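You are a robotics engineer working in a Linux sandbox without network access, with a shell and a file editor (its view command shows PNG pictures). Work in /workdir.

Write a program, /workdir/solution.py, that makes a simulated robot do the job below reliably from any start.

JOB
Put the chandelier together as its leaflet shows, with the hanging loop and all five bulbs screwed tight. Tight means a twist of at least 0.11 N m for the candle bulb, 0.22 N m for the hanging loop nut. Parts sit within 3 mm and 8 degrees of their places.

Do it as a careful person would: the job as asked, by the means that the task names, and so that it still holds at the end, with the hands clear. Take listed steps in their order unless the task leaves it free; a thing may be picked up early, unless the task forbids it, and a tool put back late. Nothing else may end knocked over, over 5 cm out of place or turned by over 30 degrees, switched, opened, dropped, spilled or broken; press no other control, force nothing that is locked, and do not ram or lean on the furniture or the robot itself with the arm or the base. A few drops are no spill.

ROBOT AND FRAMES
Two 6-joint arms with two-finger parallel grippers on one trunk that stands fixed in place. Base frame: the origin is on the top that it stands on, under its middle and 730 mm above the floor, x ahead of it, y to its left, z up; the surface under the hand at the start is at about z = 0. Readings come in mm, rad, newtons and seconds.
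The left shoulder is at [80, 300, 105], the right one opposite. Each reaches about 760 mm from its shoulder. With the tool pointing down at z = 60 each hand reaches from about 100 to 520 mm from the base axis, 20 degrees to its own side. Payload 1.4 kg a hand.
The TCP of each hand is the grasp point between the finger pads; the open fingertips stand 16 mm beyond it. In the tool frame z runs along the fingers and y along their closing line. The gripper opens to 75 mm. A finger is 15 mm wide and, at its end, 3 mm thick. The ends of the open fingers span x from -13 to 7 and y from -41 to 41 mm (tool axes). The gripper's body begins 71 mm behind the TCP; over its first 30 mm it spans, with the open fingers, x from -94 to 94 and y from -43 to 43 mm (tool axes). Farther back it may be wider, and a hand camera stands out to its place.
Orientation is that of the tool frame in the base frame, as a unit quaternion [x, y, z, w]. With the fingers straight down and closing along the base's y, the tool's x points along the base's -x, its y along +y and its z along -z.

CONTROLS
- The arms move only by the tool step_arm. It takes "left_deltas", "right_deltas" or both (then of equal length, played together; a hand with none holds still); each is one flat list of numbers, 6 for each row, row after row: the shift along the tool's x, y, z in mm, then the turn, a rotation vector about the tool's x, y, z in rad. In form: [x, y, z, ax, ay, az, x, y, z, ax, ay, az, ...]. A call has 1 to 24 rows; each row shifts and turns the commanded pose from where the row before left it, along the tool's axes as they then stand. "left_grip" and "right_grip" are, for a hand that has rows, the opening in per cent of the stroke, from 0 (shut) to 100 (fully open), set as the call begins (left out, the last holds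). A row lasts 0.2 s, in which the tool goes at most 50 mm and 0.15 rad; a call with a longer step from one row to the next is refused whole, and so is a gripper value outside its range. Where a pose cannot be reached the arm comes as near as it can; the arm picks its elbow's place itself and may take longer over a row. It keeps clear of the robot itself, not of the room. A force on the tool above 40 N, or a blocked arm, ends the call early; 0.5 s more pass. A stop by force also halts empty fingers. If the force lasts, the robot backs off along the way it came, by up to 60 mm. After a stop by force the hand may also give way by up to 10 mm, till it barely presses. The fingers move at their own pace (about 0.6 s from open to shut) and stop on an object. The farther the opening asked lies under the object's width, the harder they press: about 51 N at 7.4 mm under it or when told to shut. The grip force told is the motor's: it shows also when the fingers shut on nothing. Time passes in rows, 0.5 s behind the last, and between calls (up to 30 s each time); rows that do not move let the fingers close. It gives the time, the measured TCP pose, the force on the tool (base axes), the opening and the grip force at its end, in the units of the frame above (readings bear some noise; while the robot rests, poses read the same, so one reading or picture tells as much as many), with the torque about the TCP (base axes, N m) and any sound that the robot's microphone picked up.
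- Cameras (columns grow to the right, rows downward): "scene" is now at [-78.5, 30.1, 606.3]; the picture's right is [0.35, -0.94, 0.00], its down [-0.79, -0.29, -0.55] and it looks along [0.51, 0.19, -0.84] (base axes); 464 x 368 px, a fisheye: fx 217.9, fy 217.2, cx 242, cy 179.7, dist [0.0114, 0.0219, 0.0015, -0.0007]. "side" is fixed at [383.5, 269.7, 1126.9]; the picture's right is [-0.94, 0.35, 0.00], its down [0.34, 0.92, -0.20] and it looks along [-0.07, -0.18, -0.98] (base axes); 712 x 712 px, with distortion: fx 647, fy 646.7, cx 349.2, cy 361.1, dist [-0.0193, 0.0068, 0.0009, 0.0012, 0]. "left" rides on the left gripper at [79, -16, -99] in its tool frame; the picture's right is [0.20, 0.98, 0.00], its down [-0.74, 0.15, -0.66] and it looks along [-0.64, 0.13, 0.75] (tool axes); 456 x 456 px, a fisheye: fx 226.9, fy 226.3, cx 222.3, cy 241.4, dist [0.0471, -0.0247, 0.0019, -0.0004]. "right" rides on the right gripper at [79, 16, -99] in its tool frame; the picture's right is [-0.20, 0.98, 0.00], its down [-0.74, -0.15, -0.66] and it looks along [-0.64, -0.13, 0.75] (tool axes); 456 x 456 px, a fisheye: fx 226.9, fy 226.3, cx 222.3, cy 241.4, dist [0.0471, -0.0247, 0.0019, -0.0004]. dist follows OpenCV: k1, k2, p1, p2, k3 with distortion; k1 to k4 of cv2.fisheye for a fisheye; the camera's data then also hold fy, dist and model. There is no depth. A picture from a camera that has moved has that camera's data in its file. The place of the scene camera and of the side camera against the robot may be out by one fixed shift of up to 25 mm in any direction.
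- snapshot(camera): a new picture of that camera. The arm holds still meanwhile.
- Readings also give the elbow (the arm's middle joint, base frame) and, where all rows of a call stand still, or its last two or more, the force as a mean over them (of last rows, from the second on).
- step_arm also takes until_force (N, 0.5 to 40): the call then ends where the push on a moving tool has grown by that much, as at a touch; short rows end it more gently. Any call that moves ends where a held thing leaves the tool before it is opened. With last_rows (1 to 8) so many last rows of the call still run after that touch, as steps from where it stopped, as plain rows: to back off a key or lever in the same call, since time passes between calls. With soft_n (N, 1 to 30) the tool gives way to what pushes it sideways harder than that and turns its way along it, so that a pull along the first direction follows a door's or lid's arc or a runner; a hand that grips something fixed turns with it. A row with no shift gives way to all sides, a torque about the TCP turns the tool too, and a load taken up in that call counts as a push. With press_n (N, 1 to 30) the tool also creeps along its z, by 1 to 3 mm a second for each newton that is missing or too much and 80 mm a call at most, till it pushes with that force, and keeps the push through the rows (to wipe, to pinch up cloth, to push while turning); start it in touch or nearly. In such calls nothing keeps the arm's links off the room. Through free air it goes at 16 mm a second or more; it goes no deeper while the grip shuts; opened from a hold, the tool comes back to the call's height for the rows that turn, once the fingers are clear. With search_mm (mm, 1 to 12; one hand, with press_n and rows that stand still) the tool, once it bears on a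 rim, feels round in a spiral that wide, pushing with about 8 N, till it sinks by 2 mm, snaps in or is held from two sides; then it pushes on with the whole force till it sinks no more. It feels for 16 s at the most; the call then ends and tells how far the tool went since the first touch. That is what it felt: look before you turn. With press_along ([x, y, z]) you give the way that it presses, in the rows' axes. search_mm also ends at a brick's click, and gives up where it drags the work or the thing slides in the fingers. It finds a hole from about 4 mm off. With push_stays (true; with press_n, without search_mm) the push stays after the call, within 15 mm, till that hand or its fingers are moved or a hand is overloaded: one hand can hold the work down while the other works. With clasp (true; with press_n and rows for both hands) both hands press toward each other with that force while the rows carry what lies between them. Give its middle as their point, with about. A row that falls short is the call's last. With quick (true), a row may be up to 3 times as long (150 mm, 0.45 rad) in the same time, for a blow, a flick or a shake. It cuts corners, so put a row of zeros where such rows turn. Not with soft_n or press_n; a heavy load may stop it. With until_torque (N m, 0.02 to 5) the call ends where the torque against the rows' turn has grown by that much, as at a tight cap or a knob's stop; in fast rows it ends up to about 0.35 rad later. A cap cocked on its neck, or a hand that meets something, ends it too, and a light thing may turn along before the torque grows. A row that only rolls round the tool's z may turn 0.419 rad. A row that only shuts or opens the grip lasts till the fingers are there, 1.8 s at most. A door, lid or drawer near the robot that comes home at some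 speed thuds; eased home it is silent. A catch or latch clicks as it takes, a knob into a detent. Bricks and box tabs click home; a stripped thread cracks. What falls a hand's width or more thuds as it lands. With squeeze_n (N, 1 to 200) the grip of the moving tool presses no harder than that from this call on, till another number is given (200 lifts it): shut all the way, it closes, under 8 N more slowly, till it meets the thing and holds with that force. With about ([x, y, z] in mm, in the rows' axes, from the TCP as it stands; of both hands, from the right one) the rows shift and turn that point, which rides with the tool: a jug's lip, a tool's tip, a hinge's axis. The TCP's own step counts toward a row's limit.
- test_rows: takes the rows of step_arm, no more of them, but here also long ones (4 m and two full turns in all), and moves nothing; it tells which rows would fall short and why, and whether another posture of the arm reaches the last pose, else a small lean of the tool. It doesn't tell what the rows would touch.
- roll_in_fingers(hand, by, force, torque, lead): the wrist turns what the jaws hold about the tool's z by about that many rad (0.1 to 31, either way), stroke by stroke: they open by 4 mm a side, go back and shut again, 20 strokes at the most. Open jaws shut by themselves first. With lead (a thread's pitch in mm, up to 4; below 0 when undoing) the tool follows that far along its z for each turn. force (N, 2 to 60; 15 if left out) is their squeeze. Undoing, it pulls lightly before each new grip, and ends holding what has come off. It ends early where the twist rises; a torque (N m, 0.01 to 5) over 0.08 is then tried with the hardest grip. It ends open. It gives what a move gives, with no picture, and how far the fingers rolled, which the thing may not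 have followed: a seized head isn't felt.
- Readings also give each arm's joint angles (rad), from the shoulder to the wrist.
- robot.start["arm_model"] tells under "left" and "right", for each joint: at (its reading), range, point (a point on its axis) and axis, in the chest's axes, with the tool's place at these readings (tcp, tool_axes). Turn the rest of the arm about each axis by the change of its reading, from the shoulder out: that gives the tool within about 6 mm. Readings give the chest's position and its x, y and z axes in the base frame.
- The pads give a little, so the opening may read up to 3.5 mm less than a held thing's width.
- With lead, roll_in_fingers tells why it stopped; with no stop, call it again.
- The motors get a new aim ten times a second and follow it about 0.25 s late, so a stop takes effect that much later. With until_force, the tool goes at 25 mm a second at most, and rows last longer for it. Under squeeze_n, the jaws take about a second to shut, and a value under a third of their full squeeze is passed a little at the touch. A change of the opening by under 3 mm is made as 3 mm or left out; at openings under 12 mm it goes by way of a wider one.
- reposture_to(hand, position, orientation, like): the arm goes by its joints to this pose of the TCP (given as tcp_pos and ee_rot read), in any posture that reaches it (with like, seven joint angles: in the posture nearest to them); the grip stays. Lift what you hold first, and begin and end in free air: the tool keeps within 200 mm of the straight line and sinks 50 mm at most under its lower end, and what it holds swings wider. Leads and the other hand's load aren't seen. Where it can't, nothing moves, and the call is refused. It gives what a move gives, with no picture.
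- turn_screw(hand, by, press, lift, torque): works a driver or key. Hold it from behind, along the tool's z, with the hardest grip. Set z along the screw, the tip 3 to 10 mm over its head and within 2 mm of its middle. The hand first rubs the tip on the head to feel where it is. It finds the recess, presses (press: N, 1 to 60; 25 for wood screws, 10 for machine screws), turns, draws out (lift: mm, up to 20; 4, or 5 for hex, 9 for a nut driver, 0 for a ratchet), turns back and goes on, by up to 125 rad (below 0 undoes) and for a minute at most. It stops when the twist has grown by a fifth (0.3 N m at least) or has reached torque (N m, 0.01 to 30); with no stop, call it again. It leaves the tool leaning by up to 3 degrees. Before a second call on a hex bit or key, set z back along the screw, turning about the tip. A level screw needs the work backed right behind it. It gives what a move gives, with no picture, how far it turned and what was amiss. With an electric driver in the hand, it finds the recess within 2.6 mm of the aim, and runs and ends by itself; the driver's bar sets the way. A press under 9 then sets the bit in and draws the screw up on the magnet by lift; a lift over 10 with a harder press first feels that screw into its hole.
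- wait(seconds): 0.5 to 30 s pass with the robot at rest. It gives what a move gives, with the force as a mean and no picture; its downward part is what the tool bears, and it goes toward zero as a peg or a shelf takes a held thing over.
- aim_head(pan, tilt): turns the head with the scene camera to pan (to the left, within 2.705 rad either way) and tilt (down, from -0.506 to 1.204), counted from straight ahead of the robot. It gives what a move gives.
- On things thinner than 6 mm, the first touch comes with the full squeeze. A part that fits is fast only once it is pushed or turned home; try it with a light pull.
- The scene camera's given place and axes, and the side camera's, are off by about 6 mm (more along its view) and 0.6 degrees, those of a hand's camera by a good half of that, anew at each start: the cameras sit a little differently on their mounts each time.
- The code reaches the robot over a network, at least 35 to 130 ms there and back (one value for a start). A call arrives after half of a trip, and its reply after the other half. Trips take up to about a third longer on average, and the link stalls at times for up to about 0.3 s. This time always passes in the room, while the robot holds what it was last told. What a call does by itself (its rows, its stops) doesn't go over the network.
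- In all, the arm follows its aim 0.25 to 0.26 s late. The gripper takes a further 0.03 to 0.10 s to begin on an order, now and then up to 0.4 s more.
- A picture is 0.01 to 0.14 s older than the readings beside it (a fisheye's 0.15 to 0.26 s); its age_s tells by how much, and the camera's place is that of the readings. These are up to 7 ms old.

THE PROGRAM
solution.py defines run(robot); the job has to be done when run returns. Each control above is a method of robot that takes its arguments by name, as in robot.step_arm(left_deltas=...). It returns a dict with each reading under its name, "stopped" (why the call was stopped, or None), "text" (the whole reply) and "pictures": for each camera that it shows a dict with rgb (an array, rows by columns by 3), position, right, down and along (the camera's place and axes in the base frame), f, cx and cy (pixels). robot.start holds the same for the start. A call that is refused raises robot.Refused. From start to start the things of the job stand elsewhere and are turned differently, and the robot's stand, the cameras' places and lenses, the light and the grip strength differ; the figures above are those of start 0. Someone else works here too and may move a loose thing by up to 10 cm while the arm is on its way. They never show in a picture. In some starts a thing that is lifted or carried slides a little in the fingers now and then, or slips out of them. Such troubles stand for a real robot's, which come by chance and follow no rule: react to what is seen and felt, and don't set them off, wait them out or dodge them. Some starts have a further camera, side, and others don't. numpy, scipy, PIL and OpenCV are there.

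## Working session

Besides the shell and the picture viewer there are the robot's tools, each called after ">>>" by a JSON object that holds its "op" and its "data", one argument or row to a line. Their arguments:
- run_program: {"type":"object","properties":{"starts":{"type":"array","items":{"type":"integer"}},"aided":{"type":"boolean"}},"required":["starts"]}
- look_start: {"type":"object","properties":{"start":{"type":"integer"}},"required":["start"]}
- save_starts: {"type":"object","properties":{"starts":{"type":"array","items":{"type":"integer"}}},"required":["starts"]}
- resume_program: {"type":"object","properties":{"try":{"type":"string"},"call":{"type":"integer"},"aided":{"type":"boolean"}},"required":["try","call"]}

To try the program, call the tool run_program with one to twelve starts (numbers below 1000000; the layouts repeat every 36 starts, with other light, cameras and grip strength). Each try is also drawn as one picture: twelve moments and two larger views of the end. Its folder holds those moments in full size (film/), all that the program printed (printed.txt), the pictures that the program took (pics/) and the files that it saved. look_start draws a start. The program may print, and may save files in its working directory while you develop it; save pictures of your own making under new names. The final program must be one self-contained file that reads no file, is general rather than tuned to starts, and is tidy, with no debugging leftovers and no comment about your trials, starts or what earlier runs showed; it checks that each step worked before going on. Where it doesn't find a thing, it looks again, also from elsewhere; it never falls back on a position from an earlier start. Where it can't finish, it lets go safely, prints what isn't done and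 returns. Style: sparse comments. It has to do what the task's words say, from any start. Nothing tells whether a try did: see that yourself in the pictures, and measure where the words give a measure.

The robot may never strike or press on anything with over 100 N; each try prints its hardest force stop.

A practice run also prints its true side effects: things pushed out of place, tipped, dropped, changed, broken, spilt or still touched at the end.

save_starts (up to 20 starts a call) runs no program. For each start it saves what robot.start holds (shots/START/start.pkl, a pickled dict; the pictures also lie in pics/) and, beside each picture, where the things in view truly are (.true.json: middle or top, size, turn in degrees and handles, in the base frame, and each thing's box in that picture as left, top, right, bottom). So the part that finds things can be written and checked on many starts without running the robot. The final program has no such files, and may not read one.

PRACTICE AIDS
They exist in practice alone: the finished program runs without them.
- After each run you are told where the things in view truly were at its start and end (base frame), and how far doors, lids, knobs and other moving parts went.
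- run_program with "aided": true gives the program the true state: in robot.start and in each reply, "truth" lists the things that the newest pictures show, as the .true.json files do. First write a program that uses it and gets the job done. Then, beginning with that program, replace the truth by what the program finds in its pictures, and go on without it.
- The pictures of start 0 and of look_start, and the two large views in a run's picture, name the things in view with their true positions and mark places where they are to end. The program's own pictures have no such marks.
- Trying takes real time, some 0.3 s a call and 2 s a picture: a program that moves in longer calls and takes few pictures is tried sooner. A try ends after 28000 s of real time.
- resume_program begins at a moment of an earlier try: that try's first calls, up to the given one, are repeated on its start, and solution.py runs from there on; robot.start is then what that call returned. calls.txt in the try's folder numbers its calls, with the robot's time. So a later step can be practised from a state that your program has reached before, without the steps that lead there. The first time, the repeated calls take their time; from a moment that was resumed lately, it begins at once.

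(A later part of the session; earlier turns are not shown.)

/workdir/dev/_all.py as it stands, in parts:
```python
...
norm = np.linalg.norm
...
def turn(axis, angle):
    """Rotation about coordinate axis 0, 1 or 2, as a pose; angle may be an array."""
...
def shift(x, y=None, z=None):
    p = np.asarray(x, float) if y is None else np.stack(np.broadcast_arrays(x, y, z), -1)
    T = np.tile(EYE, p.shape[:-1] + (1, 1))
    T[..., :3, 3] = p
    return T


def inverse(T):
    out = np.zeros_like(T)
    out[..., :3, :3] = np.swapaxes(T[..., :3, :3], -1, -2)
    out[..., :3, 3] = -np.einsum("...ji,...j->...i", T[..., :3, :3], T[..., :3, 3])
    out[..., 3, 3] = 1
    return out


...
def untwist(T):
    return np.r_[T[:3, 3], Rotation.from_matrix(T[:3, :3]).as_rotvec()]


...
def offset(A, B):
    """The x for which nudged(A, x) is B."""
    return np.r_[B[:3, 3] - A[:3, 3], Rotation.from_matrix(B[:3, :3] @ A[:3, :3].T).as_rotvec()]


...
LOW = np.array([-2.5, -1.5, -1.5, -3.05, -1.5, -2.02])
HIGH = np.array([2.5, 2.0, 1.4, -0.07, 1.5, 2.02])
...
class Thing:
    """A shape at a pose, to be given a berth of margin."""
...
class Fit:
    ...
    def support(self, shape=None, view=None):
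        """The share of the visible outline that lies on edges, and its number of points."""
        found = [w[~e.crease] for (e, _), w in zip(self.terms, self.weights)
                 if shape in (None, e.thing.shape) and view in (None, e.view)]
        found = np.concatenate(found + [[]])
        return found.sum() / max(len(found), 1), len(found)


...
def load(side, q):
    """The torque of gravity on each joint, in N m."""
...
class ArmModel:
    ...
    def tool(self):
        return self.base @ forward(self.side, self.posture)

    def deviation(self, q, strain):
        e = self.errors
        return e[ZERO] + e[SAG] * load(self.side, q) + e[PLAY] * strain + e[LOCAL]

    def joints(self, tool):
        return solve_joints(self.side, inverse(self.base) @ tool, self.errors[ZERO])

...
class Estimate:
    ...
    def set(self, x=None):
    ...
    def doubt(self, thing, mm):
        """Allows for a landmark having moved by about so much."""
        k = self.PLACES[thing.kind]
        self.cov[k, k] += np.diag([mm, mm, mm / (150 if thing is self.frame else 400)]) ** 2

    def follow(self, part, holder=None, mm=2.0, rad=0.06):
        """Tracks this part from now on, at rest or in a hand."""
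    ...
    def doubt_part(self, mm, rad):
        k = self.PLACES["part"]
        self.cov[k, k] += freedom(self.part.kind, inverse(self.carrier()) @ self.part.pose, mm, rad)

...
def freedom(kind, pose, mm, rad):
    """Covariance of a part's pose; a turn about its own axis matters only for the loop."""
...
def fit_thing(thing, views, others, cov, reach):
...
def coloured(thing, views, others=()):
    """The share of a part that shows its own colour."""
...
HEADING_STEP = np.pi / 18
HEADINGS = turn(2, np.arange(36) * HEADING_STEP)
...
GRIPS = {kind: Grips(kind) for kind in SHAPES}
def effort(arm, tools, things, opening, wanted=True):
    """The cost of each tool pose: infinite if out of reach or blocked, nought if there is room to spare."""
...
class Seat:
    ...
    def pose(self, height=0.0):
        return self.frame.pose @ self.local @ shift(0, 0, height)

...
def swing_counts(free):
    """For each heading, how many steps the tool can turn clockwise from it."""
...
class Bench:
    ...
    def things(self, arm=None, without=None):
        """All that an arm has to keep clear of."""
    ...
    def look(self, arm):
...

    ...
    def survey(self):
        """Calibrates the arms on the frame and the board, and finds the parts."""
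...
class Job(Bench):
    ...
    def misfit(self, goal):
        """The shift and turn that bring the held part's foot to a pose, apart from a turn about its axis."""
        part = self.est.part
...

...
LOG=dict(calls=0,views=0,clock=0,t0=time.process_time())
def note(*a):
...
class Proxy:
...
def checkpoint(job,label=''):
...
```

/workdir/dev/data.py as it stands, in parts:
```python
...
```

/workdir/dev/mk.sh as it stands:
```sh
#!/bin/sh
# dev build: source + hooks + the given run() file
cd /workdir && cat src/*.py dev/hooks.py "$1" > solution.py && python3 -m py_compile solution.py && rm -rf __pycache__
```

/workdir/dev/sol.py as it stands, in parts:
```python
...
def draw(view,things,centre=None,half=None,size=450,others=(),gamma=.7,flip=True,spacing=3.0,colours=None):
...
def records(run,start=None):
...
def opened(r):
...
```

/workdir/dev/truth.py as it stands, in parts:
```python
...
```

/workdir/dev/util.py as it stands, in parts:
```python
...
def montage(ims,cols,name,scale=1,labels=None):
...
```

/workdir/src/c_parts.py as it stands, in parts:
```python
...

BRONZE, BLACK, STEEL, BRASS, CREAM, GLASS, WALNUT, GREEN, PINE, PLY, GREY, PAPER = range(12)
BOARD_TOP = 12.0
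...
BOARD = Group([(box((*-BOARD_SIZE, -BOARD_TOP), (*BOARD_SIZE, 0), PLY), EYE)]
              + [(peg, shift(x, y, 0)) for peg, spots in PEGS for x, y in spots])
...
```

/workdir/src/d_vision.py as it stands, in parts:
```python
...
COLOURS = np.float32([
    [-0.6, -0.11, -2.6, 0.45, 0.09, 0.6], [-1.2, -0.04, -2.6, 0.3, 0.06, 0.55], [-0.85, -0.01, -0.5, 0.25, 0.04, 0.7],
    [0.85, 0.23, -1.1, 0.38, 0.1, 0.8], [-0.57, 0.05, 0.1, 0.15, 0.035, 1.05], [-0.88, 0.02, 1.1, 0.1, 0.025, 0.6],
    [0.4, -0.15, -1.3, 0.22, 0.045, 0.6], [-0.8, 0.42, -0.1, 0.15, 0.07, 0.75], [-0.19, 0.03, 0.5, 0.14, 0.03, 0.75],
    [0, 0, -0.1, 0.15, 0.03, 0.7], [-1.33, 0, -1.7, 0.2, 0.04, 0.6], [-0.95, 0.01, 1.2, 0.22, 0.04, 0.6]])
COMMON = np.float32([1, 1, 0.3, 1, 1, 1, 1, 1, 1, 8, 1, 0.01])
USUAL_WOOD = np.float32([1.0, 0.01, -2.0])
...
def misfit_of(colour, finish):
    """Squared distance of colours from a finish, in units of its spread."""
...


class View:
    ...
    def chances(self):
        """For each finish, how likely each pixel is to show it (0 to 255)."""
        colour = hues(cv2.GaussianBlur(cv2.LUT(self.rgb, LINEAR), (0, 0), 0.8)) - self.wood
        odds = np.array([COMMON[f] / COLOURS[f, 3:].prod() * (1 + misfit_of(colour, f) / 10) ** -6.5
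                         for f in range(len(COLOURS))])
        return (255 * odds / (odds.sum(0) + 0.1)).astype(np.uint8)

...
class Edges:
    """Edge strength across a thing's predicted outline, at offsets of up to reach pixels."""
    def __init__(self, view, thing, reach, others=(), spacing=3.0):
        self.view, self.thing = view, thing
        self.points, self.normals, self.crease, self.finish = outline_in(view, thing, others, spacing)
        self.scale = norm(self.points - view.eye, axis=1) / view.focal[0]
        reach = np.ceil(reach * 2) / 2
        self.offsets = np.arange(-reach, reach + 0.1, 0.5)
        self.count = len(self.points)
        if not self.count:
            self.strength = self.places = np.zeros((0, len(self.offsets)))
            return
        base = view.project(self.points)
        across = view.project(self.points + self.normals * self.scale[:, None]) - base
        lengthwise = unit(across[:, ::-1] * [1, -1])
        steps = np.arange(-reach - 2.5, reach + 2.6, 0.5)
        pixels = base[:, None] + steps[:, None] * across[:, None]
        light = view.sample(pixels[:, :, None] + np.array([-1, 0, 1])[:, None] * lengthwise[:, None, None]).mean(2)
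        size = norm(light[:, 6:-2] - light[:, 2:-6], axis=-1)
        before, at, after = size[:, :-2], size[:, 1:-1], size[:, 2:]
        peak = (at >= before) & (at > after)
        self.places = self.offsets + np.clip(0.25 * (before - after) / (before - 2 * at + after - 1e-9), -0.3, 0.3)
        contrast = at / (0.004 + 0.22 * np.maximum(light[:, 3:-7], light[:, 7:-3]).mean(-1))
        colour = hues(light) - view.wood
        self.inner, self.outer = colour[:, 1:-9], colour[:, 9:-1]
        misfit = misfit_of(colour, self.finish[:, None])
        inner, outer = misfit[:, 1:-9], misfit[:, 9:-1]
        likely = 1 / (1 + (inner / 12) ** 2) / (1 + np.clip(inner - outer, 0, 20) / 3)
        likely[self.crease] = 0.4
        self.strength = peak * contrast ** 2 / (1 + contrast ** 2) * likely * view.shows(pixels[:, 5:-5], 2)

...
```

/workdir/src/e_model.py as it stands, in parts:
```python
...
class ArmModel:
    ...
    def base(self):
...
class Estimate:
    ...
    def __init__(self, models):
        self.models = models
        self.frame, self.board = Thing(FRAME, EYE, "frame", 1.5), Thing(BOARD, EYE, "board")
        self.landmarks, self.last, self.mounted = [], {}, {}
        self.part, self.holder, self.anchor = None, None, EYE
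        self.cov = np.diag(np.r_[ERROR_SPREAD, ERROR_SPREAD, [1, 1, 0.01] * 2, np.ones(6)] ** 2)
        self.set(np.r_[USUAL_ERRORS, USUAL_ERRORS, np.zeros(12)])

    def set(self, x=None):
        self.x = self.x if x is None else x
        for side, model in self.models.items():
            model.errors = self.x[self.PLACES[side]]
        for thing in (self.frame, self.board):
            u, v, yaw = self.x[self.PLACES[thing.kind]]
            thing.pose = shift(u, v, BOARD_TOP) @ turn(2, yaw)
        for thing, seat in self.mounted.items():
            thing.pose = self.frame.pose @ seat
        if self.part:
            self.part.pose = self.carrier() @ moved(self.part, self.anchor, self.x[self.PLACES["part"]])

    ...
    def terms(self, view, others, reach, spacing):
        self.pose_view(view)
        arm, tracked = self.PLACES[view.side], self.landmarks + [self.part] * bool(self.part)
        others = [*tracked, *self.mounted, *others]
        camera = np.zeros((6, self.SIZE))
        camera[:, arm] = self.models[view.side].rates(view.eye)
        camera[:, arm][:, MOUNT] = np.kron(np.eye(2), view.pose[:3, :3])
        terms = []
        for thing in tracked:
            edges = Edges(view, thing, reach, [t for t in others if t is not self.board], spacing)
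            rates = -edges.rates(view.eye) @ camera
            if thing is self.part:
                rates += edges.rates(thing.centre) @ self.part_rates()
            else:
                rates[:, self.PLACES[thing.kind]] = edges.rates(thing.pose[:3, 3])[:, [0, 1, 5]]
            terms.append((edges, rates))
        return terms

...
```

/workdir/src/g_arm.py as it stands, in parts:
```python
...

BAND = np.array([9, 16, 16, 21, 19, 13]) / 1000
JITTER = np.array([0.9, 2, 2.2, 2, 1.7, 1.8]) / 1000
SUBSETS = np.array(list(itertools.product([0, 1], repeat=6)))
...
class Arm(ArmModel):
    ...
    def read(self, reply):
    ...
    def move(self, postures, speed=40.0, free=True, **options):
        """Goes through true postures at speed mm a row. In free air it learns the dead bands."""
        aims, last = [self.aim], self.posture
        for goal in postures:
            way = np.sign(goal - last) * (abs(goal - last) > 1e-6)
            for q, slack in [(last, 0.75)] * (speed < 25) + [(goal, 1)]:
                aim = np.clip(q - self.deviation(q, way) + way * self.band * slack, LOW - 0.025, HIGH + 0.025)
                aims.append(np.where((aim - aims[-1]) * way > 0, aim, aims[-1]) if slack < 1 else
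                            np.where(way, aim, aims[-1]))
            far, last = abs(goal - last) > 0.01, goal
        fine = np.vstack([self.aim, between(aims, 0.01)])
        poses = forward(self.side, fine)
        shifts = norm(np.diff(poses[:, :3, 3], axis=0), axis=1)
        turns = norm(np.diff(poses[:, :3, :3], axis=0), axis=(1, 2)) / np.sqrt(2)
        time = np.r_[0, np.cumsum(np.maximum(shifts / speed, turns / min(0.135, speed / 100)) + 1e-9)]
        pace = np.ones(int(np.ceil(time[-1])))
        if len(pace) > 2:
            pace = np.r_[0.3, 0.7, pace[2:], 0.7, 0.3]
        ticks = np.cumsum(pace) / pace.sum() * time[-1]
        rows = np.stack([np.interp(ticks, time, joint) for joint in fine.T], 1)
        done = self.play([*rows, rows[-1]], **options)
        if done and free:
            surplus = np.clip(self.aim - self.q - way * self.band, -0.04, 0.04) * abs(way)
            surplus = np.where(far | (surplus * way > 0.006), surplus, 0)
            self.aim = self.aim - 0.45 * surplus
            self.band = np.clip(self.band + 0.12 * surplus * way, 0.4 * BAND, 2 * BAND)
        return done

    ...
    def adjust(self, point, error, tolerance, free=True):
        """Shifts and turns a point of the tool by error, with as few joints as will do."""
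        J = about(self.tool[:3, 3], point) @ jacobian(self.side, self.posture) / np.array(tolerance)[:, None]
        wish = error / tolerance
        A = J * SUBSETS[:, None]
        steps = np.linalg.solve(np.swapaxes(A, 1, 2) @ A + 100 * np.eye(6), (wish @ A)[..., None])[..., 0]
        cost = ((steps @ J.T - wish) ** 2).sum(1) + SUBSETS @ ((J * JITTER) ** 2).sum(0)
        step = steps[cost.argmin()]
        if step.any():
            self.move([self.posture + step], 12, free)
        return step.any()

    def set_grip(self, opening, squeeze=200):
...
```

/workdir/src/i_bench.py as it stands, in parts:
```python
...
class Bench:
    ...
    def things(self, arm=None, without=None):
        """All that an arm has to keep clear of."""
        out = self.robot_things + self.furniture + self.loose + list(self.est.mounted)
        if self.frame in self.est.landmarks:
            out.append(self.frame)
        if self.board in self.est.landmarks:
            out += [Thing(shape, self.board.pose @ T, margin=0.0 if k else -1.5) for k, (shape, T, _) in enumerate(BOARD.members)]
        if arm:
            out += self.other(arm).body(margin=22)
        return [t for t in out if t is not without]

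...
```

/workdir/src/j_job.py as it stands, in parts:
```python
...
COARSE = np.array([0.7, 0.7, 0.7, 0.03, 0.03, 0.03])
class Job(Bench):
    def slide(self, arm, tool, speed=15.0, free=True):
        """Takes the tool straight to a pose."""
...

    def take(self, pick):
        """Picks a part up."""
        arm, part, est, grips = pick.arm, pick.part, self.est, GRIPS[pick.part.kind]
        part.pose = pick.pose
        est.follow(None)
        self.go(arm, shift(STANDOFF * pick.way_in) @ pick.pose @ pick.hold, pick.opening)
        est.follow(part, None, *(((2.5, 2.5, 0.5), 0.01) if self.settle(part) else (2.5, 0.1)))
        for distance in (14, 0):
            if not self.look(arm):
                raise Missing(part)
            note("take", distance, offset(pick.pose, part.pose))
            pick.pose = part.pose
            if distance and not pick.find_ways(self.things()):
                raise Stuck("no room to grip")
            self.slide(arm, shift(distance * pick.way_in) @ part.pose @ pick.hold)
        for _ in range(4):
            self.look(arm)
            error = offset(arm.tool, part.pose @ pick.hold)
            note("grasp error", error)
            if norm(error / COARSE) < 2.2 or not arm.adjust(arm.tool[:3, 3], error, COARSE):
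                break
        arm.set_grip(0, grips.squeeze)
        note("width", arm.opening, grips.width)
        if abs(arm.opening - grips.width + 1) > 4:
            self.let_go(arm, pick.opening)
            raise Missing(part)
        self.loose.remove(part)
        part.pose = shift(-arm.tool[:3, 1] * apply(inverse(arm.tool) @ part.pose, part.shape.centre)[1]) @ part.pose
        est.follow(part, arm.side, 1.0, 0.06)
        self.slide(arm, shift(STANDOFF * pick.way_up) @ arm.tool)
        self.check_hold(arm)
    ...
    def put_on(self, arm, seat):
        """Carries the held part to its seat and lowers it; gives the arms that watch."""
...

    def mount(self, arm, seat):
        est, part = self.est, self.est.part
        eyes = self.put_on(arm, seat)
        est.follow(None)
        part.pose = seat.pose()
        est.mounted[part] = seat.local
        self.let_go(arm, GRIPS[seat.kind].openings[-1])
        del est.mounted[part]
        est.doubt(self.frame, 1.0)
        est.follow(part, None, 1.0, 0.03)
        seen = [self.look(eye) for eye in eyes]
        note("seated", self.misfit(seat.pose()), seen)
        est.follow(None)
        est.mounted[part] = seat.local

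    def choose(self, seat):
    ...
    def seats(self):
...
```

View /workdir/start0/pics/000_side.png

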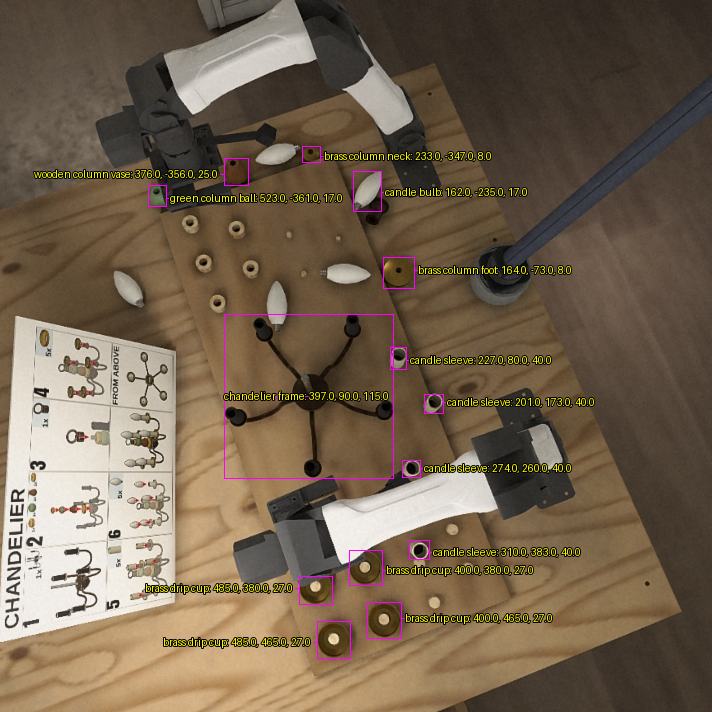

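```bash
cd /workdir && python3 - <<'E'
import re
p='src/g_arm.py'; s=open(p).read()
s=s.replace("BAND = np.array([9, 16, 16, 21, 19, 13]) / 1000\n","BAND = np.array([8.5, 6, 18, 21, 20, 13.5]) / 1000\nBAND_PER_LOAD = np.array([0, 2.2, 0, 0, 0, 0]) / 1000\n")
s=s.replace("""                aim = np.clip(q - self.deviation(q, way) + way * self.band * slack, LOW - 0.025, HIGH + 0.025)
""","""                band = self.band + BAND_PER_LOAD * abs(load(self.side, q))
                aim = np.clip(q - self.deviation(q, way) + way * band * slack, LOW - 0.025, HIGH + 0.025)
""")
s=s.replace("""            surplus = np.clip(self.aim - self.q - way * self.band, -0.04, 0.04) * abs(way)
            surplus = np.where(far | (surplus * way > 0.006), surplus, 0)
            self.aim = self.aim - 0.45 * surplus
            self.band = np.clip(self.band + 0.12 * surplus * way, 0.4 * BAND, 2 * BAND)
""","""            surplus = np.clip(self.aim - self.q - way * band, -0.02, 0.02) * abs(way)
            surplus = np.where(far | (surplus * way > 0.006), surplus, 0)
            self.aim = self.aim - 0.5 * surplus
            self.band = np.clip(self.band + 0.12 * surplus * way, 0.4 * BAND - 0.002, 1.6 * BAND + 0.004)
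""")
open(p,'w').write(s)
E
grep -n "right\|left" runs/013_start0/moves.txt | head -0; sed -n 1,40p runs/013_start0/moves.txt | cut -c1-230
cat > dev/t39.py <<'E'
from rep import *
R=[r for r in records(13,0) if r['n'] in (105,109,111,115,119)]
ims=[];lab=[]
for r in R:
    v=opened(r); p=r['part']; o=[r['frame']]+r['mounted']+[t for t in r['loose'] if t.kind!='vase']
    T0=p.pose.copy()
    for mm,rad,reach in ((3,.3,14),(1,.1,4)):
        f=fit_thing(p,[v],o,freedom('vase',p.pose,mm,rad),reach)
    print(r['n'],f.support(),offset(T0,p.pose),coloured(p,[v],o))
    ims.append(draw(v,[p],p.centre,50,size=320,others=o,spacing=4,gamma=.55)); lab.append(str(r['n']))
montage(ims,5,'a',labels=lab)
E
cd dev && python3 t39.py
```

```text
  55 r v42 F| q  1.55 -0.35  0.89 -0.88 -0.70 -1.08 | go  1778   156   810  -574  -672 -1057 | miss     3     6    -1     5     5   -11 | lag     8    11    15   -23   -22    -9 | band  9 13 14 20 20 14 | mm [-1.6 -0.2 -1.5] [2.0,
  57 r v15 F| q  1.51 -0.30  0.99 -1.07 -0.70 -1.02 | go   -42    39    97  -191   -11    74 | miss    -3    -4    -3     1     4     7 | lag    -8    15    16   -22   -23    10 | band  9 13 14 21 20 13 | mm [0.3 0.7 1.4] [-2.0, 0
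  59 r v15 F| q  1.49 -0.24  1.01 -1.16 -0.69 -1.01 | go   -14    58    20   -81     5    13 | miss     3     0    -2    16    -3    10 | lag   -10    13    16   -30    23     8 | band  9 13 15 21 20 12 | mm [-0.3 -3.  -0.2] [-5.0
  61 r v12 F| q  1.50 -0.24  1.01 -1.15 -0.70 -1.01 | go    -2     0     0    -8     0   -13 | miss     1    -3     1    10     1    14 | lag   -10    13    16   -28    23   -19 | band  9 13 15 23 20 11 | mm [-0.3 -2.5 -0.3] [-3.7
  63 r v12 F| q  1.50 -0.24  1.01 -1.15 -0.70 -1.01 | go     0     0     0    -8     0   -12 | miss     2    -1     0    11     0     0 | lag   -11    12    16   -31    23   -13 | band  9 13 15 24 20 13 | mm [-0.8 -2.4 -0.7] [-2.3
  65 r v12 F| q  1.50 -0.24  1.01 -1.15 -0.70 -1.01 | go    -2     0     0   -10     0     0 | miss     1    -3     2    11     2     2 | lag   -10    13    16   -32    23   -13 | band  9 13 15 26 20 13 | mm [-0.6 -2.5 -0.5] [-3.3
  67 r v12 F| q  1.50 -0.24  1.01 -1.15 -0.70 -1.01 | go    -2     0     0   -10     0     0 | miss     1    -3     1     9     1     2 | lag   -11    13    16   -32    23   -13 | band  9 13 15 27 20 13 | mm [-0.6 -2.1 -0.3] [-5.6
  69 r v15 F| q  1.54 -0.40  0.95 -0.93 -0.71 -1.07 | go    48  -156   -63   256   -18   -58 | miss     4    -0    13   -11     3   -22 | lag     8   -13   -22    34   -23    -4 | band  9 13 15 28 20 13 | mm [-1.6 -0.1 -3.3] [3.4,
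  71 r v30 F| q  0.84  0.49 -0.71 -0.56  0.17  0.11 | go  -699   882 -1676   375   881  1210 | miss   -14   -31    26   -17    13   -13 | lag    -3    30   -31   -20   -27    18 | band  9 13 17 29 20 11 | mm [ 0.8 -5.5  8.1] [-7.9
  72 l v42 F| q -0.22 -0.13  0.12 -0.80 -0.18 -0.15 | go  -480   354    23  -484  -183  -163 | miss     0   -10     7     6    -1    -7 | lag    -9    20    13   -24   -16   -10 | band  9 14 17 21 17 13 | mm [-3.2  1.   0.1] [-0.4
  75 r v15 F| q  0.84  0.46 -0.62 -0.62  0.17  0.11 | go    14     7    65   -40   -22     3 | miss    -6    -8    15    -6     3    -2 | lag    13    21    12   -24   -23    14 | band  7 17 20 27 22 13 | mm [ 1.1 -2.6 -0.9] [0.0,
  78 r v12 F| q  0.83  0.46 -0.61 -0.63  0.20  0.15 | go     0     7     0     0    33    35 | miss    -1    -5    -0    -2     4    -7 | lag    13    23    12   -22    20    16 | band  7 18 18 27 22 13 | mm [-0.6 -0.   3.1] [-1.9
  81 r v12 F| q  0.83  0.46 -0.61 -0.63  0.20  0.16 | go     0     5     0     0     0    18 | miss    -1    -6     0    -1     5    -2 | lag    13    24    12   -22    15    14 | band  7 18 18 27 22 13 | mm [-0.6 -0.3  3.1] [-1.6
  84 r v12 F| q  0.83  0.46 -0.61 -0.63  0.20  0.17 | go     0     5     0     0     0     9 | miss    -0    -2     1    -2     3     0 | lag    12    20    12   -22    15    13 | band  7 18 18 27 22 14 | mm [-0.3  0.1  0.8] [-0.3
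  87 r v 8 c| q  0.83  0.45 -0.55 -0.67  0.22  0.16 | go    -4   -13    58   -39    11    -4 | miss    -5    11   -14    13     2     2 | lag    -5   -29    32   -40    20   -16 | band  7 18 18 27 22 14 | mm [ 2.1 -1.3 -1.8] [5.3,
  90 r v10 c| q  0.83  0.39 -0.30 -0.87  0.22  0.16 | go     2   -72   267  -218    -2    -1 | miss    -2    13     5    -1     1    -7 | lag    10   -31    13   -26   -22    -7 | band  7 18 18 27 22 14 | mm [ 0.7 -0.1 -8.1] [7.1,
  93 r v10 c| q  0.83  0.36 -0.07 -1.09  0.21  0.15 | go     1   -40   219  -216    -1    -1 | miss    -0    16    -4     5     0    -4 | lag     9   -34    22   -31   -21   -10 | band  7 18 18 27 22 14 | mm [ 0.3  0.4 -6.9] [6.2,
  96 r v10 c| q  0.83  0.38 -0.09 -1.07  0.20  0.15 | go     6    -1    -9    13   -13     5 | miss    -6     1    -4     5     7    -2 | lag    13   -19   -14    22   -29    16 | band  7 18 18 27 22 14 | mm [ 1.1 -1.1  0.7] [-0.3
 100 r v20 F| q  0.83  0.39 -0.27 -0.90  0.20  0.15 | go    -1     7  -177   170     1     1 | miss    -8    -7    -3    -3    10     8 | lag    -3    21   -16    28    12     7 | band  7 18 18 27 22 14 | mm [ 2.3 -1.3  5. ] [-6.8
 104 r v42 F| q  0.14  0.17  0.38 -0.58 -0.78 -1.53 | go  -683  -207   651   323  -989 -1686 | miss     2     7    -2    -4     9    -5 | lag    -9    15    19   -25    17    16 | band  7 19 18 27 22 14 | mm [ 1.4  2.3 -2.3] [-0.1
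 106 r v15 F| q  0.14  0.21  0.46 -0.69 -0.78 -1.53 | go    -1    29    78  -110   -12     3 | miss    -3     0     6   -17    11     3 | lag    -7    18    15   -17   -26    11 | band  8 18 18 26 21 14 | mm [ 1.6  0.9 -2.1] [0.2,
 108 r v15 F| q  0.14  0.23  0.49 -0.74 -0.78 -1.53 | go     1    22    27   -34    -7    -1 | miss     1    -0     3    -8     1    -2 | lag     8    18    15   -20   -23   -12 | band  8 18 17 24 22 14 | mm [ 0.8  0.5 -0.7] [0.2,
 110 r v12 F| q  0.15  0.23  0.49 -0.75 -0.79 -1.53 | go     3     0     0     7    -8     0 | miss    -4     3    -1    22     1    -4 | lag    12    15    15     3   -22    -9 | band  8 18 17 23 22 14 | mm [-4.8 -1.8 -0.9] [-1.9
 112 r v12 F| q  0.15  0.23  0.49 -0.75 -0.80 -1.54 | go     9     0     0   -19   -13     0 | miss    -8     0    -2     7     2     1 | lag    12    15    15   -27   -23    -9 | band  8 18 17 23 22 14 | mm [-1.4 -2.4  0.1] [-1.9
 114 r v12 F| q  0.15  0.23  0.49 -0.74 -0.80 -1.55 | go     7     0     0     0     0   -18 | miss     1     1     0    -8    -1    11 | lag     9    13    15   -19   -21   -20 | band  9 18 17 24 22 14 | mm [ 1.1  0.1 -0.3] [-0.3
 116 r v12 F| q  0.14  0.23  0.49 -0.75 -0.78 -1.52 | go    -9    -8     0     0    23    28 | miss    -1     7     0     1     3     1 | lag    -9   -22    15   -17    21    15 | band  9 18 17 24 22 16 | mm [-1.  -0.2 -2.4] [4.1,
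 118 r v15 F| q  0.14  0.17  0.39 -0.58 -0.77 -1.51 | go    -1   -63  -104   166     0     1 | miss     1     5     0    11     4    -1 | lag   -10   -21   -17    18    18    16 | band  9 19 17 24 22 15 | mm [-2.8  0.6 -1.8] [0.1,
105 (np.float64(0.5337508810158226), 109) [ 0.11  0.19  0.16 -0.01 -0.   -0.  ] 0.7941391941391943
109 (np.float64(0.29380305310327615), 106) [-0.49  0.45 -0.33 -0.    0.01  0.  ] 0.5414781297134238
111 (np.float64(0.1294216740846027), 107) [-2.67  0.23 -0.36  0.04  0.09 -0.  ] 0.44029304029304017
115 (np.float64(0.32789693955059857), 106) [-0.06  0.96 -0.16  0.01  0.    0.  ] 0.5774617539323421
119 (np.float64(0.19172792527847515), 102) [ 0.21 -5.76  1.82 -0.11 -0.02  0.  ] 0.6185260311020959
```

View /workdir/view/a.png

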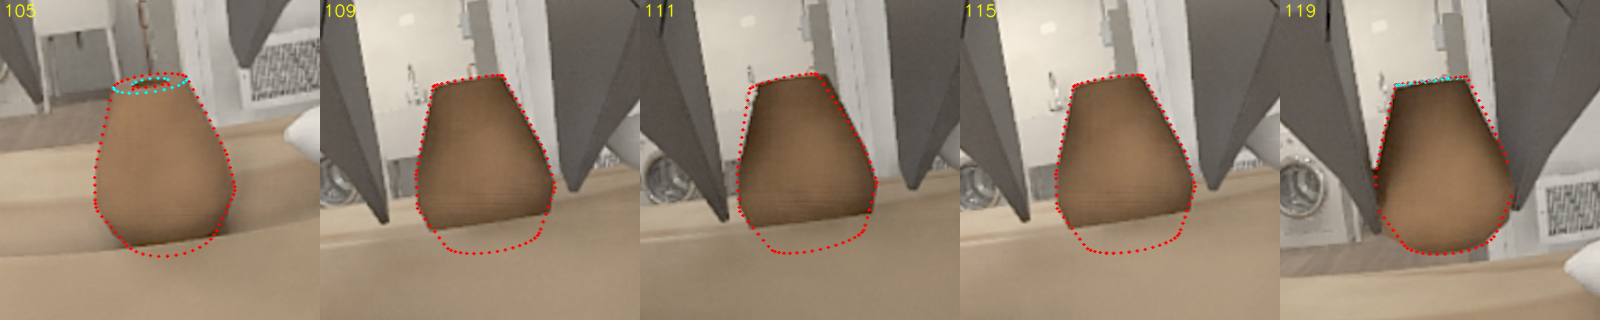

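```bash
cd /workdir && python3 - <<'E'
p='src/d_vision.py'; s=open(p).read()
s=s.replace("""        misfit = misfit_of(colour, self.finish[:, None])
        inner, outer = misfit[:, 1:-9], misfit[:, 9:-1]
""","""        misfit = misfit_of(colour, self.finish[:, None])
        shaded = np.isin(self.finish, (BRASS, WALNUT, GREEN, STEEL))
        misfit[shaded] = np.minimum(misfit[shaded], 4 + misfit_of(colour[shaded], SHADE))
        inner, outer = misfit[:, 1:-9], misfit[:, 9:-1]
""")
s=s.replace("""[-0.95, 0.01, 1.2, 0.22, 0.04, 0.6]])
COMMON = np.float32([1, 1, 0.3, 1, 1, 1, 1, 1, 1, 8, 1, 0.01])""","""[-0.95, 0.01, 1.2, 0.22, 0.04, 0.6],
    [-0.3, 0, -2.8, 0.5, 0.15, 0.7]])
COMMON = np.float32([1, 1, 0.3, 1, 1, 1, 1, 1, 1, 8, 1, 0.01])""")
s=s.replace("for f in range(len(COLOURS))])","for f in range(SHADE)])")
s=s.replace("""        self.inner, self.outer = colour[:, 1:-9], colour[:, 9:-1]
""","")
open(p,'w').write(s)
p='src/c_parts.py'; s=open(p).read()
s=s.replace("GREY, PAPER = range(12)","GREY, PAPER, SHADE = range(13)")
open(p,'w').write(s)
p='src/e_model.py'; s=open(p).read()
s=s.replace("""        self.landmarks, self.last, self.mounted = [], {}, {}
""","""        self.landmarks, self.last, self.mounted = [], {}, {}
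        self.jig = {Thing(shape, T, margin=0.0 if k else -1.5): T for k, (shape, T, _) in enumerate(BOARD.members)}
""")
s=s.replace("""        for thing, seat in self.mounted.items():
            thing.pose = self.frame.pose @ seat
""","""        for base, riders in ((self.frame, self.mounted), (self.board, self.jig)):
            for thing, place in riders.items():
                thing.pose = base.pose @ place
""")
s=s.replace("""        others = [*tracked, *self.mounted, *others]
""","""        others = [t for t in (*tracked, *self.mounted, *others) if t is not self.board]
""")
s=s.replace("""            edges = Edges(view, thing, reach, [t for t in others if t is not self.board], spacing)
""","""            edges = Edges(view, thing, reach, others + list(self.jig) * (thing is self.part), spacing)
""")
open(p,'w').write(s)
p='src/i_bench.py'; s=open(p).read()
s=s.replace("""            out += [Thing(shape, self.board.pose @ T, margin=0.0 if k else -1.5) for k, (shape, T, _) in enumerate(BOARD.members)]
""","""            out += self.est.jig
""")
open(p,'w').write(s)
E
grep -n "\.inner\|\.outer\b" src/*.py | head; cd dev; cat > t39.py <<'E'
from rep import *
R=[r for r in records(13,0) if r['n'] in (105,109,111,115,119)]
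ims=[];lab=[]
for r in R:
    v=opened(r); p=r['part']; o=[r['frame']]+r['mounted']+[t for t in r['loose'] if t.kind!='vase']
    x=r['x'][75:78]; B=shift(x[0],x[1],12)@turn(2,x[2]); o+=[Thing(s,B@T) for s,T,_ in BOARD.members]
    T0=p.pose.copy()
    for mm,rad,reach in ((3,.3,14),(1,.1,4)):
        f=fit_thing(p,[v],o,freedom('vase',p.pose,mm,rad),reach)
    print(r['n'],f.support(),offset(T0,p.pose),coloured(p,[v],o))
    ims.append(draw(v,[p],p.centre,50,size=320,others=o,spacing=4,gamma=.55)); lab.append(str(r['n']))
montage(ims,5,'a',labels=lab)
E
python3 t39.py
```

```text
src/f_search.py:112:    axis = np.outer(pose[:3, 2], pose[:3, 2])
105 (np.float64(0.6205660555196596), 94) [ 0.06  0.57  0.17 -0.   -0.   -0.  ] 0.8333333333333336
109 (np.float64(0.6993079387739047), 74) [-0.52  0.81 -0.37 -0.    0.01  0.  ] 0.6436532507739937
111 (np.float64(0.628344681407154), 74) [-1.43  0.74 -0.24 -0.    0.01  0.  ] 0.5242002063983487
115 (np.float64(0.6894617270368364), 73) [-0.07  1.   -0.15  0.    0.    0.  ] 0.6904024767801857
119 (np.float64(0.4626460237044552), 103) [ 0.3  -5.7   1.69 -0.1  -0.01  0.  ] 0.6091209517514871
```

View /workdir/view/a.png

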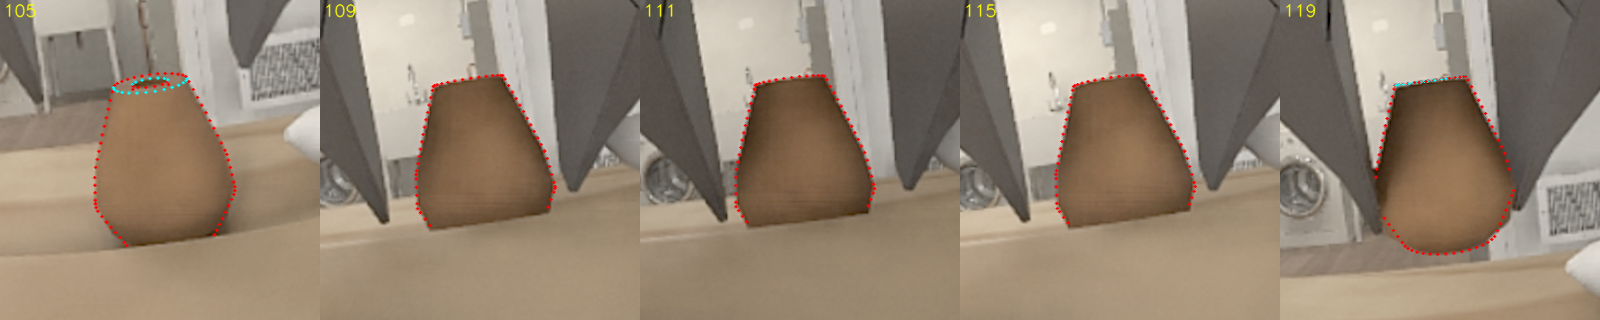

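```bash
cd /workdir && python3 - <<'E'
p='src/g_arm.py'; s=open(p).read()
s=s.replace("""        cost = ((steps @ J.T - wish) ** 2).sum(1) + SUBSETS @ ((J * JITTER) ** 2).sum(0)
""","""        scatter = JITTER * np.where(steps * self.strain < 0, 2, 1) * SUBSETS
        cost = ((steps @ J.T - wish) ** 2).sum(1) + scatter ** 2 @ (J ** 2).sum(0)
""")
open(p,'w').write(s)
p='src/j_job.py'; s=open(p).read()
s=s.replace("""            self.slide(arm, shift(distance * pick.way_in) @ part.pose @ pick.hold)
        for _ in range(4):
            self.look(arm)
            error = offset(arm.tool, part.pose @ pick.hold)
            note("grasp error", error)
            if norm(error / COARSE) < 2.2 or not arm.adjust(arm.tool[:3, 3], error, COARSE):
                break
        arm.set_grip(0, grips.squeeze)
""","""            self.slide(arm, shift(distance * pick.way_in) @ part.pose @ pick.hold, free=distance > 0)
        self.close_in(arm, [arm], lambda: part.pose @ pick.hold)
        arm.set_grip(0, grips.squeeze)
""")
s=s.replace("""    def take(self, pick):""","""    def close_in(self, arm, eyes, goal):
        \"\"\"Corrects the open hand's pose by sight for as long as that helps. goal() gives the pose.\"\"\"
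        last = np.inf
        for _ in range(4):
            for eye in eyes:
                self.look(eye)
            error = offset(arm.tool, goal())
            size = norm(error / COARSE)
            note("grasp error", error)
            if size < 2.2 or 4.5 > size > 0.85 * last or not arm.adjust(arm.tool[:3, 3], error, COARSE, False):
                break
            last = size

    def take(self, pick):""")
s=s.replace("""    def mount(self, arm, seat):""","""    def swing(self, arm, axis, angle, sink=0.0, free=False, **options):
        \"\"\"Turns the tool clockwise about an upright axis while it sinks. Tells whether it went all the way.\"\"\"
        share = np.linspace(0, 1, int(abs(angle) / 0.12) + 2)[1:]
        qs, _ = arm.joints(axis @ shift(0, 0, -sink * share) @ turn(2, -angle * share) @ inverse(axis) @ arm.tool)
        done = arm.move(qs, 13, free, **options)
        self.est.set()
        return done

    def mount(self, arm, seat):""")
open(p,'w').write(s)
E
cat > dev/r_thread.py <<'E'
def state(b,arm,seat,label):
    e=b.misfit(seat.pose()); r=arm.reply
    note(label,'height %.2f'%-e[2],'aside',e[:2],'lean',e[3:5]*1000,'frame',b.est.x[72:75]*[1,1,1000],'F',r[arm.side+'_ft_force'],'M',r[arm.side+'_moment'],'w',arm.opening)
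def strokes(b,arm,eyes,seat,count,sink=0.8,**options):
    est=b.est; part=est.part; total=0
    hold=inverse(part.pose)@arm.tool
    for k in range(count):
        h=-b.misfit(seat.pose())[2]
        tools=seat.pose(h)@HEADINGS@hold
        cost=effort(arm,tools,b.things(),45); k0=np.argmin([norm(untwist(inverse(T)@arm.tool)[3:]) for T in tools])
        n=min(swing_counts(cost<6)[k0],12); ang=n*HEADING_STEP
        done=b.swing(arm,seat.pose(),ang,sink,**options); total+=ang
        est.doubt_part(0.7,0.03); est.doubt(b.frame,2.0)
        [b.look(e) for e in eyes]; state(b,arm,seat,'swung %d total %.0f %s'%(n,np.degrees(total),done))
        arm.set_grip(52); est.follow(part,None,0.7,0.03); est.doubt(b.frame,1.0)
        b.swing(arm,seat.pose(),-ang,0,True)
        kk=np.argmin([norm(untwist(inverse(T)@arm.tool)[3:]) for T in tools])
        b.close_in(arm,eyes,lambda:seat.pose(-b.misfit(seat.pose())[2])@HEADINGS[kk]@hold)
        state(b,arm,seat,'free')
        arm.set_grip(0,GRIPS[seat.kind].squeeze); est.follow(part,arm.side,0.5,0.02)
        b.eyes=eyes; b.seat=seat; checkpoint(b)
def run(robot):
    import traceback
    robot=Proxy(robot); LOG['save']=True
    try:
        b=Job(robot); b.survey(); checkpoint(b,'survey')
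        opts=[(p.cost,i,p,s) for i,s in enumerate(b.seats()[15:]) if (p:=b.choose(s))]
        note([(round(o[0],1),o[1]) for o in opts])
        _,_,p,seat=min(opts,key=lambda o:o[0]); arm=p.arm
        note(arm.side,p.part.centre,seat.pose()[:3,3])
        b.take(p); eyes=b.put_on(arm,seat); b.eyes=eyes; b.seat=seat; checkpoint(b,'in')
        state(b,arm,seat,'in')
        for k in range(3):
            b.slide(arm,shift(0,0,-2)@arm.tool,8,False); b.est.doubt_part(0.5,0.02); b.est.doubt(b.frame,0.5)
            [b.look(e) for e in eyes]; state(b,arm,seat,'down')
        strokes(b,arm,eyes,seat,8)
    except Exception: traceback.print_exc(file=sys.stdout)
E
dev/mk.sh dev/r_thread.py
```

```text
(no output)
```

>>> {"op": "run_program", "data": {
  "starts": [0,1]
}}

```text
start 0: the program ran to its end; ended at 324 s after 246 calls; force stops 0; side effects: chandelier bulb is still touched; picture: runs/016_start0/film.png
truly, at the start (base frame, mm): chandelier frame middle [397.0, 90.0, 115.0], turned -90.0 degrees; brass drip cup middle [485.0, 465.0, 27.0], turned -90.0 degrees; candle sleeve middle [201.0, 173.0, 40.0], turned 144.0 degrees; brass drip cup middle [485.0, 380.0, 27.0], turned -90.0 degrees; candle sleeve middle [227.0, 80.0, 40.0], turned -51.0 degrees; brass drip cup middle [485.0, 295.0, 27.0], turned -90.0 degrees; candle sleeve middle [196.0, 335.0, 40.0], turned 12.0 degrees; brass drip cup middle [400.0, 465.0, 27.0], turned -90.0 degrees; candle sleeve middle [310.0, 383.0, 40.0], turned -50.0 degrees; brass drip cup middle [400.0, 380.0, 27.0], turned -90.0 degrees; candle sleeve middle [274.0, 260.0, 40.0], turned -63.0 degrees; brass column foot middle [164.0, -73.0, 8.0], turned -172.0 degrees; wooden column vase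 middle [376.0, -356.0, 25.0], turned 25.0 degrees; green column ball middle [523.0, -361.0, 17.0], turned 171.0 degrees; brass column neck middle [233.0, -347.0, 8.0], turned 150.0 degrees; candle bulb middle [162.0, -235.0, 17.0], turned 127.0 degrees
truly, at the end (base frame, mm): chandelier frame middle [435.0, 101.0, 115.0], turned -77.0 degrees; brass drip cup middle [485.0, 465.0, 27.0], turned -90.0 degrees; candle sleeve middle [201.0, 173.0, 40.0], turned 144.0 degrees; brass drip cup middle [485.0, 380.0, 27.0], turned -90.0 degrees; candle sleeve middle [227.0, 80.0, 40.0], turned -51.0 degrees; brass drip cup middle [485.0, 295.0, 27.0], turned -90.0 degrees; candle sleeve middle [196.0, 335.0, 40.0], turned 13.0 degrees; brass drip cup middle [400.0, 465.0, 27.0], turned -90.0 degrees; candle sleeve middle [310.0, 383.0, 40.0], turned -50.0 degrees; brass drip cup middle [400.0, 380.0, 27.0], turned -90.0 degrees; candle sleeve middle [274.0, 260.0, 40.0], turned -63.0 degrees; brass column foot middle [164.0, -73.0, 8.0], turned -172.0 degrees; wooden column vase middle [376.0, -356.0, 25.0], turned 25.0 degrees; green column ball middle [523.0, -361.0, 17.0], turned 171.0 degrees; brass column neck middle [233.0, -347.0, 8.0], turned 150.0 degrees; candle bulb middle [162.0, -235.0, 17.0], turned 126.0 degrees
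n [ 62.82 241.72] frame [412.66  97.86 209.46] F [9.4, -0.1, 5.3] M [-0.01, 0.13, 0.09] w 32.00
[197 280s] retry part (0.08 103) (0.07 104)
[197 280s] grasp error [-9.04 -8.97  6.76 -0.02  0.07  0.09]
[200 282s] retry 0 (0.53 693) (0.55 693) (0.19 275) (0.20 276)
[200 282s] retry part (0.05 103) (0.06 113)
[200 282s] grasp error [-5.59 -5.56  3.5  -0.04  0.04  0.08]
[203 285s] retry 0 (0.53 682) (0.55 685) (0.20 276) (0.20 276)
[203 285s] retry part (0.05 107) (0.09 113)
[203 285s] grasp error [-4.65 -4.99  4.59 -0.04  0.04  0.07]
[206 288s] retry part (0.06 104) (0.06 115)
[206 288s] grasp error [-4.67 -4.82  5.63 -0.04  0.04  0.06]
[207 290s] free height 12.58 aside [ 6.97 -4.56] lean [ 64.92 252.02] frame [412.97  98.27 211.41] F [-9.8, -1.0, -4.7] M [-0.11, -0.06, -0.07] w 52.00
[208 292s] checkpoint  cpu 95
[211 293s] retry part (0.06 94) (0.11 99)
[211 293s] swung 0 total 220 True height 12.14 aside [ 7.32 -4.99] lean [ 61.78 249.37] frame [413.19  98.33 211.19] F [7.2, -0.9, 4.9] M [0.01, 0.11, 0.05] w 32.20
[215 296s] retry part (0.12 106) (0.11 93)
[215 296s] grasp error [-8.03 -8.81  5.08 -0.06  0.06  0.09]
[218 299s] retry part (0.04 97) (0.10 112)
[218 299s] grasp error [-5.86 -4.25  4.14 -0.03  0.06  0.08]
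[221 301s] retry 0 (0.46 739) (0.58 740) (0.18 278) (0.18 279)
[221 301s] retry part (0.06 95) (0.09 107)
[221 301s] grasp error [-6.7  -4.71  6.36 -0.02  0.05  0.07]
[224 304s] retry part (0.09 95) (0.11 100)
[224 304s] grasp error [-6.29 -4.37  5.64 -0.02  0.05  0.06]
[225 306s] free height 12.78 aside [ 7.12 -4.7 ] lean [ 64.76 259.72] frame [413.55  98.75 213.21] F [-7.6, -2.1, -3.8] M [0.07, 0.03, 0.01] w 52.20
[226 308s] checkpoint  cpu 102
[229 309s] retry part (0.04 92) (0.12 103)
[229 309s] swung 0 total 220 True height 12.55 aside [ 7.09 -4.96] lean [ 63.09 254.65] frame [413.95  98.96 214.79] F [8.6, -1.4, 5.0] M [0.02, 0.06, 0.08] w 32.40
[233 313s] retry part (0.10 103) (0.09 112)
[233 313s] grasp error [-7.84 -8.73  4.38 -0.03  0.06  0.08]
[236 315s] retry part (0.08 104) (0.10 121)
[236 315s] grasp error [-5.16 -6.44  3.41 -0.05  0.04  0.07]
[239 318s] retry part (0.07 100) (0.12 104)
[239 318s] grasp error [-5.97 -4.94  4.4  -0.04  0.03  0.06]
[242 320s] retry part (0.06 97) (0.06 107)
[242 320s] grasp error [-6.32 -4.81  5.32 -0.04  0.04  0.06]
[243 322s] free height 12.86 aside [ 7.56 -4.77] lean [ 62.66 257.29] frame [414.45  99.44 217.42] F [-9.7, -1.2, -3.8] M [-0.09, -0.07, -0.05] w 52.40
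[244 324s] checkpoint  cpu 108

start 1: the program ran to its end; ended at 279 s after 219 calls; force stops 0; side effects: chandelier bulb is still touched; picture: runs/016_start1/film.png
truly, at the start (base frame, mm): chandelier frame middle [347.0, 140.0, 115.0], turned -90.0 degrees; brass drip cup middle [435.0, 515.0, 27.0], turned -90.0 degrees; candle sleeve middle [463.0, 574.0, 28.0], turned 56.0 degrees; brass drip cup middle [435.0, 430.0, 27.0], turned -90.0 degrees; candle sleeve middle [236.0, 315.0, 40.0], turned 76.0 degrees; brass drip cup middle [435.0, 345.0, 27.0], turned -90.0 degrees; candle sleeve middle [99.0, 461.0, 12.0], turned -86.0 degrees; brass drip cup middle [350.0, 515.0, 27.0], turned -90.0 degrees; candle sleeve middle [375.0, 325.0, 40.0], turned -35.0 degrees; brass drip cup middle [350.0, 430.0, 27.0], turned -90.0 degrees; candle sleeve middle [158.0, 365.0, 40.0], turned -104.0 degrees; brass column foot middle [413.0, -290.0, 17.0], turned 7.0 degrees; wooden column vase middle [92.0, -38.0, 18.0], turned -73.0 degrees; green column ball middle [257.0, -63.0, 29.0], turned -62.0 degrees; brass column neck middle [223.0, -125.0, 20.0], turned -54.0 degrees; candle bulb middle [70.0, -147.0, 17.0], turned -7.0 degrees
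truly, at the end (base frame, mm): chandelier frame middle [341.0, 141.0, 115.0], turned -94.0 degrees; brass drip cup middle [435.0, 515.0, 27.0], turned -90.0 degrees; candle sleeve middle [463.0, 574.0, 28.0], turned 56.0 degrees; brass drip cup middle [435.0, 430.0, 27.0], turned -90.0 degrees; candle sleeve middle [236.0, 315.0, 40.0], turned 76.0 degrees; brass drip cup middle [435.0, 345.0, 27.0], turned -90.0 degrees; candle sleeve middle [99.0, 461.0, 12.0], turned -86.0 degrees; brass drip cup middle [350.0, 515.0, 27.0], turned -90.0 degrees; candle sleeve middle [375.0, 325.0, 40.0], turned -35.0 degrees; brass drip cup middle [350.0, 430.0, 27.0], turned -90.0 degrees; candle sleeve middle [158.0, 365.0, 40.0], turned -105.0 degrees; brass column foot middle [413.0, -290.0, 17.0], turned 7.0 degrees; wooden column vase middle [92.0, -38.0, 18.0], turned -73.0 degrees; green column ball middle [257.0, -63.0, 29.0], turned -62.0 degrees; brass column neck middle [223.0, -125.0, 20.0], turned -54.0 degrees; candle bulb middle [70.0, -147.0, 17.0], turned -7.0 degrees
0.25] lean [-14.2  -20.28] frame [331.03 145.98 -40.08] F [-1.0, 0.8, 0.1] M [-0.08, -0.13, 0.17] w 33.20
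[158 220s] grasp error [-5.41  4.91  4.23 -0.02  0.06 -0.03]
[161 222s] grasp error [ 0.43  0.07  2.01 -0.07  0.01 -0.03]
[164 224s] grasp error [ 2.48 -0.69 -0.59 -0.06  0.04 -0.02]
[167 226s] retry part (0.30 135) (0.36 144)
[167 226s] grasp error [-0.72 -0.18 -0.49 -0.06  0.03 -0.03]
[168 228s] free height 6.95 aside [2.31 2.72] lean [28.46 -8.96] frame [331.29 145.9  -39.51] F [-0.4, 7.1, 3.3] M [-0.12, 0.06, -0.16] w 52.10
[169 230s] checkpoint  cpu 52
[172 233s] swung 4 total 240 True height 6.64 aside [-0.03  0.67] lean [22.75 16.74] frame [331.16 145.76 -40.01] F [3.1, -6.3, 0.0] M [-0.31, -0.04, 0.2] w 32.90
[176 238s] retry part (0.29 140) (0.35 138)
[176 238s] grasp error [-7.31  3.63  2.29 -0.02  0.1  -0.05]
[179 240s] grasp error [ 4.37 -1.9   1.66 -0.08  0.05 -0.04]
[182 242s] grasp error [-0.18  0.58 -0.2  -0.08  0.06  0.  ]
[185 244s] grasp error [-0.57  0.19 -1.05 -0.09  0.06  0.01]
[185 244s] free height 6.91 aside [-0.16  0.42] lean [10.31 13.16] frame [331.14 145.82 -38.64] F [2.4, 5.8, 2.7] M [-0.2, 0.0, 0.13] w 51.80
[186 247s] checkpoint  cpu 56
[189 249s] swung 4 total 280 True height 6.47 aside [-0.24  0.44] lean [18.1  11.61] frame [328.87 146.53 -59.46] F [5.1, -5.3, 0.2] M [-0.22, 0.02, 0.13] w 33.60
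[193 254s] retry part (0.28 133) (0.34 142)
[193 254s] grasp error [-4.66  3.55  0.77 -0.07  0.09 -0.02]
[196 257s] retry part (0.26 132) (0.29 130)
[196 257s] grasp error [-0.5  -0.02  0.79 -0.03  0.01 -0.  ]
[196 257s] free height 6.87 aside [-0.12 -0.28] lean [-18.38  23.92] frame [329.35 146.8  -59.23] F [-2.6, -4.4, -3.7] M [0.04, -0.1, -0.05] w 51.80
[197 260s] checkpoint  cpu 60
[200 262s] swung 3 total 310 True height 6.37 aside [-0.66 -0.4 ] lean [-14.29  23.78] frame [329.22 146.69 -59.5 ] F [3.3, -6.5, -0.6] M [-0.16, 0.03, 0.15] w 33.20
[204 267s] retry part (0.29 127) (0.31 131)
[204 267s] grasp error [-3.74  4.32  1.71 -0.01  0.04 -0.  ]
[207 269s] retry part (0.27 126) (0.31 133)
[207 269s] grasp error [-0.92  0.73  2.42 -0.04  0.02 -0.01]
[210 272s] retry part (0.27 130) (0.27 133)
[210 272s] grasp error [-0.37 -1.32 -0.16 -0.05  0.02 -0.01]
[213 274s] retry part (0.27 127) (0.31 134)
[213 274s] grasp error [ 0.27 -0.13  0.99 -0.05  0.01 -0.02]
[214 277s] free height 6.43 aside [0.14 0.25] lean [8.62 2.67] frame [329.19 146.57 -59.71] F [0.3, 5.1, 1.2] M [0.19, -0.05, -0.11] w 52.10
[215 279s] checkpoint  cpu 65
```

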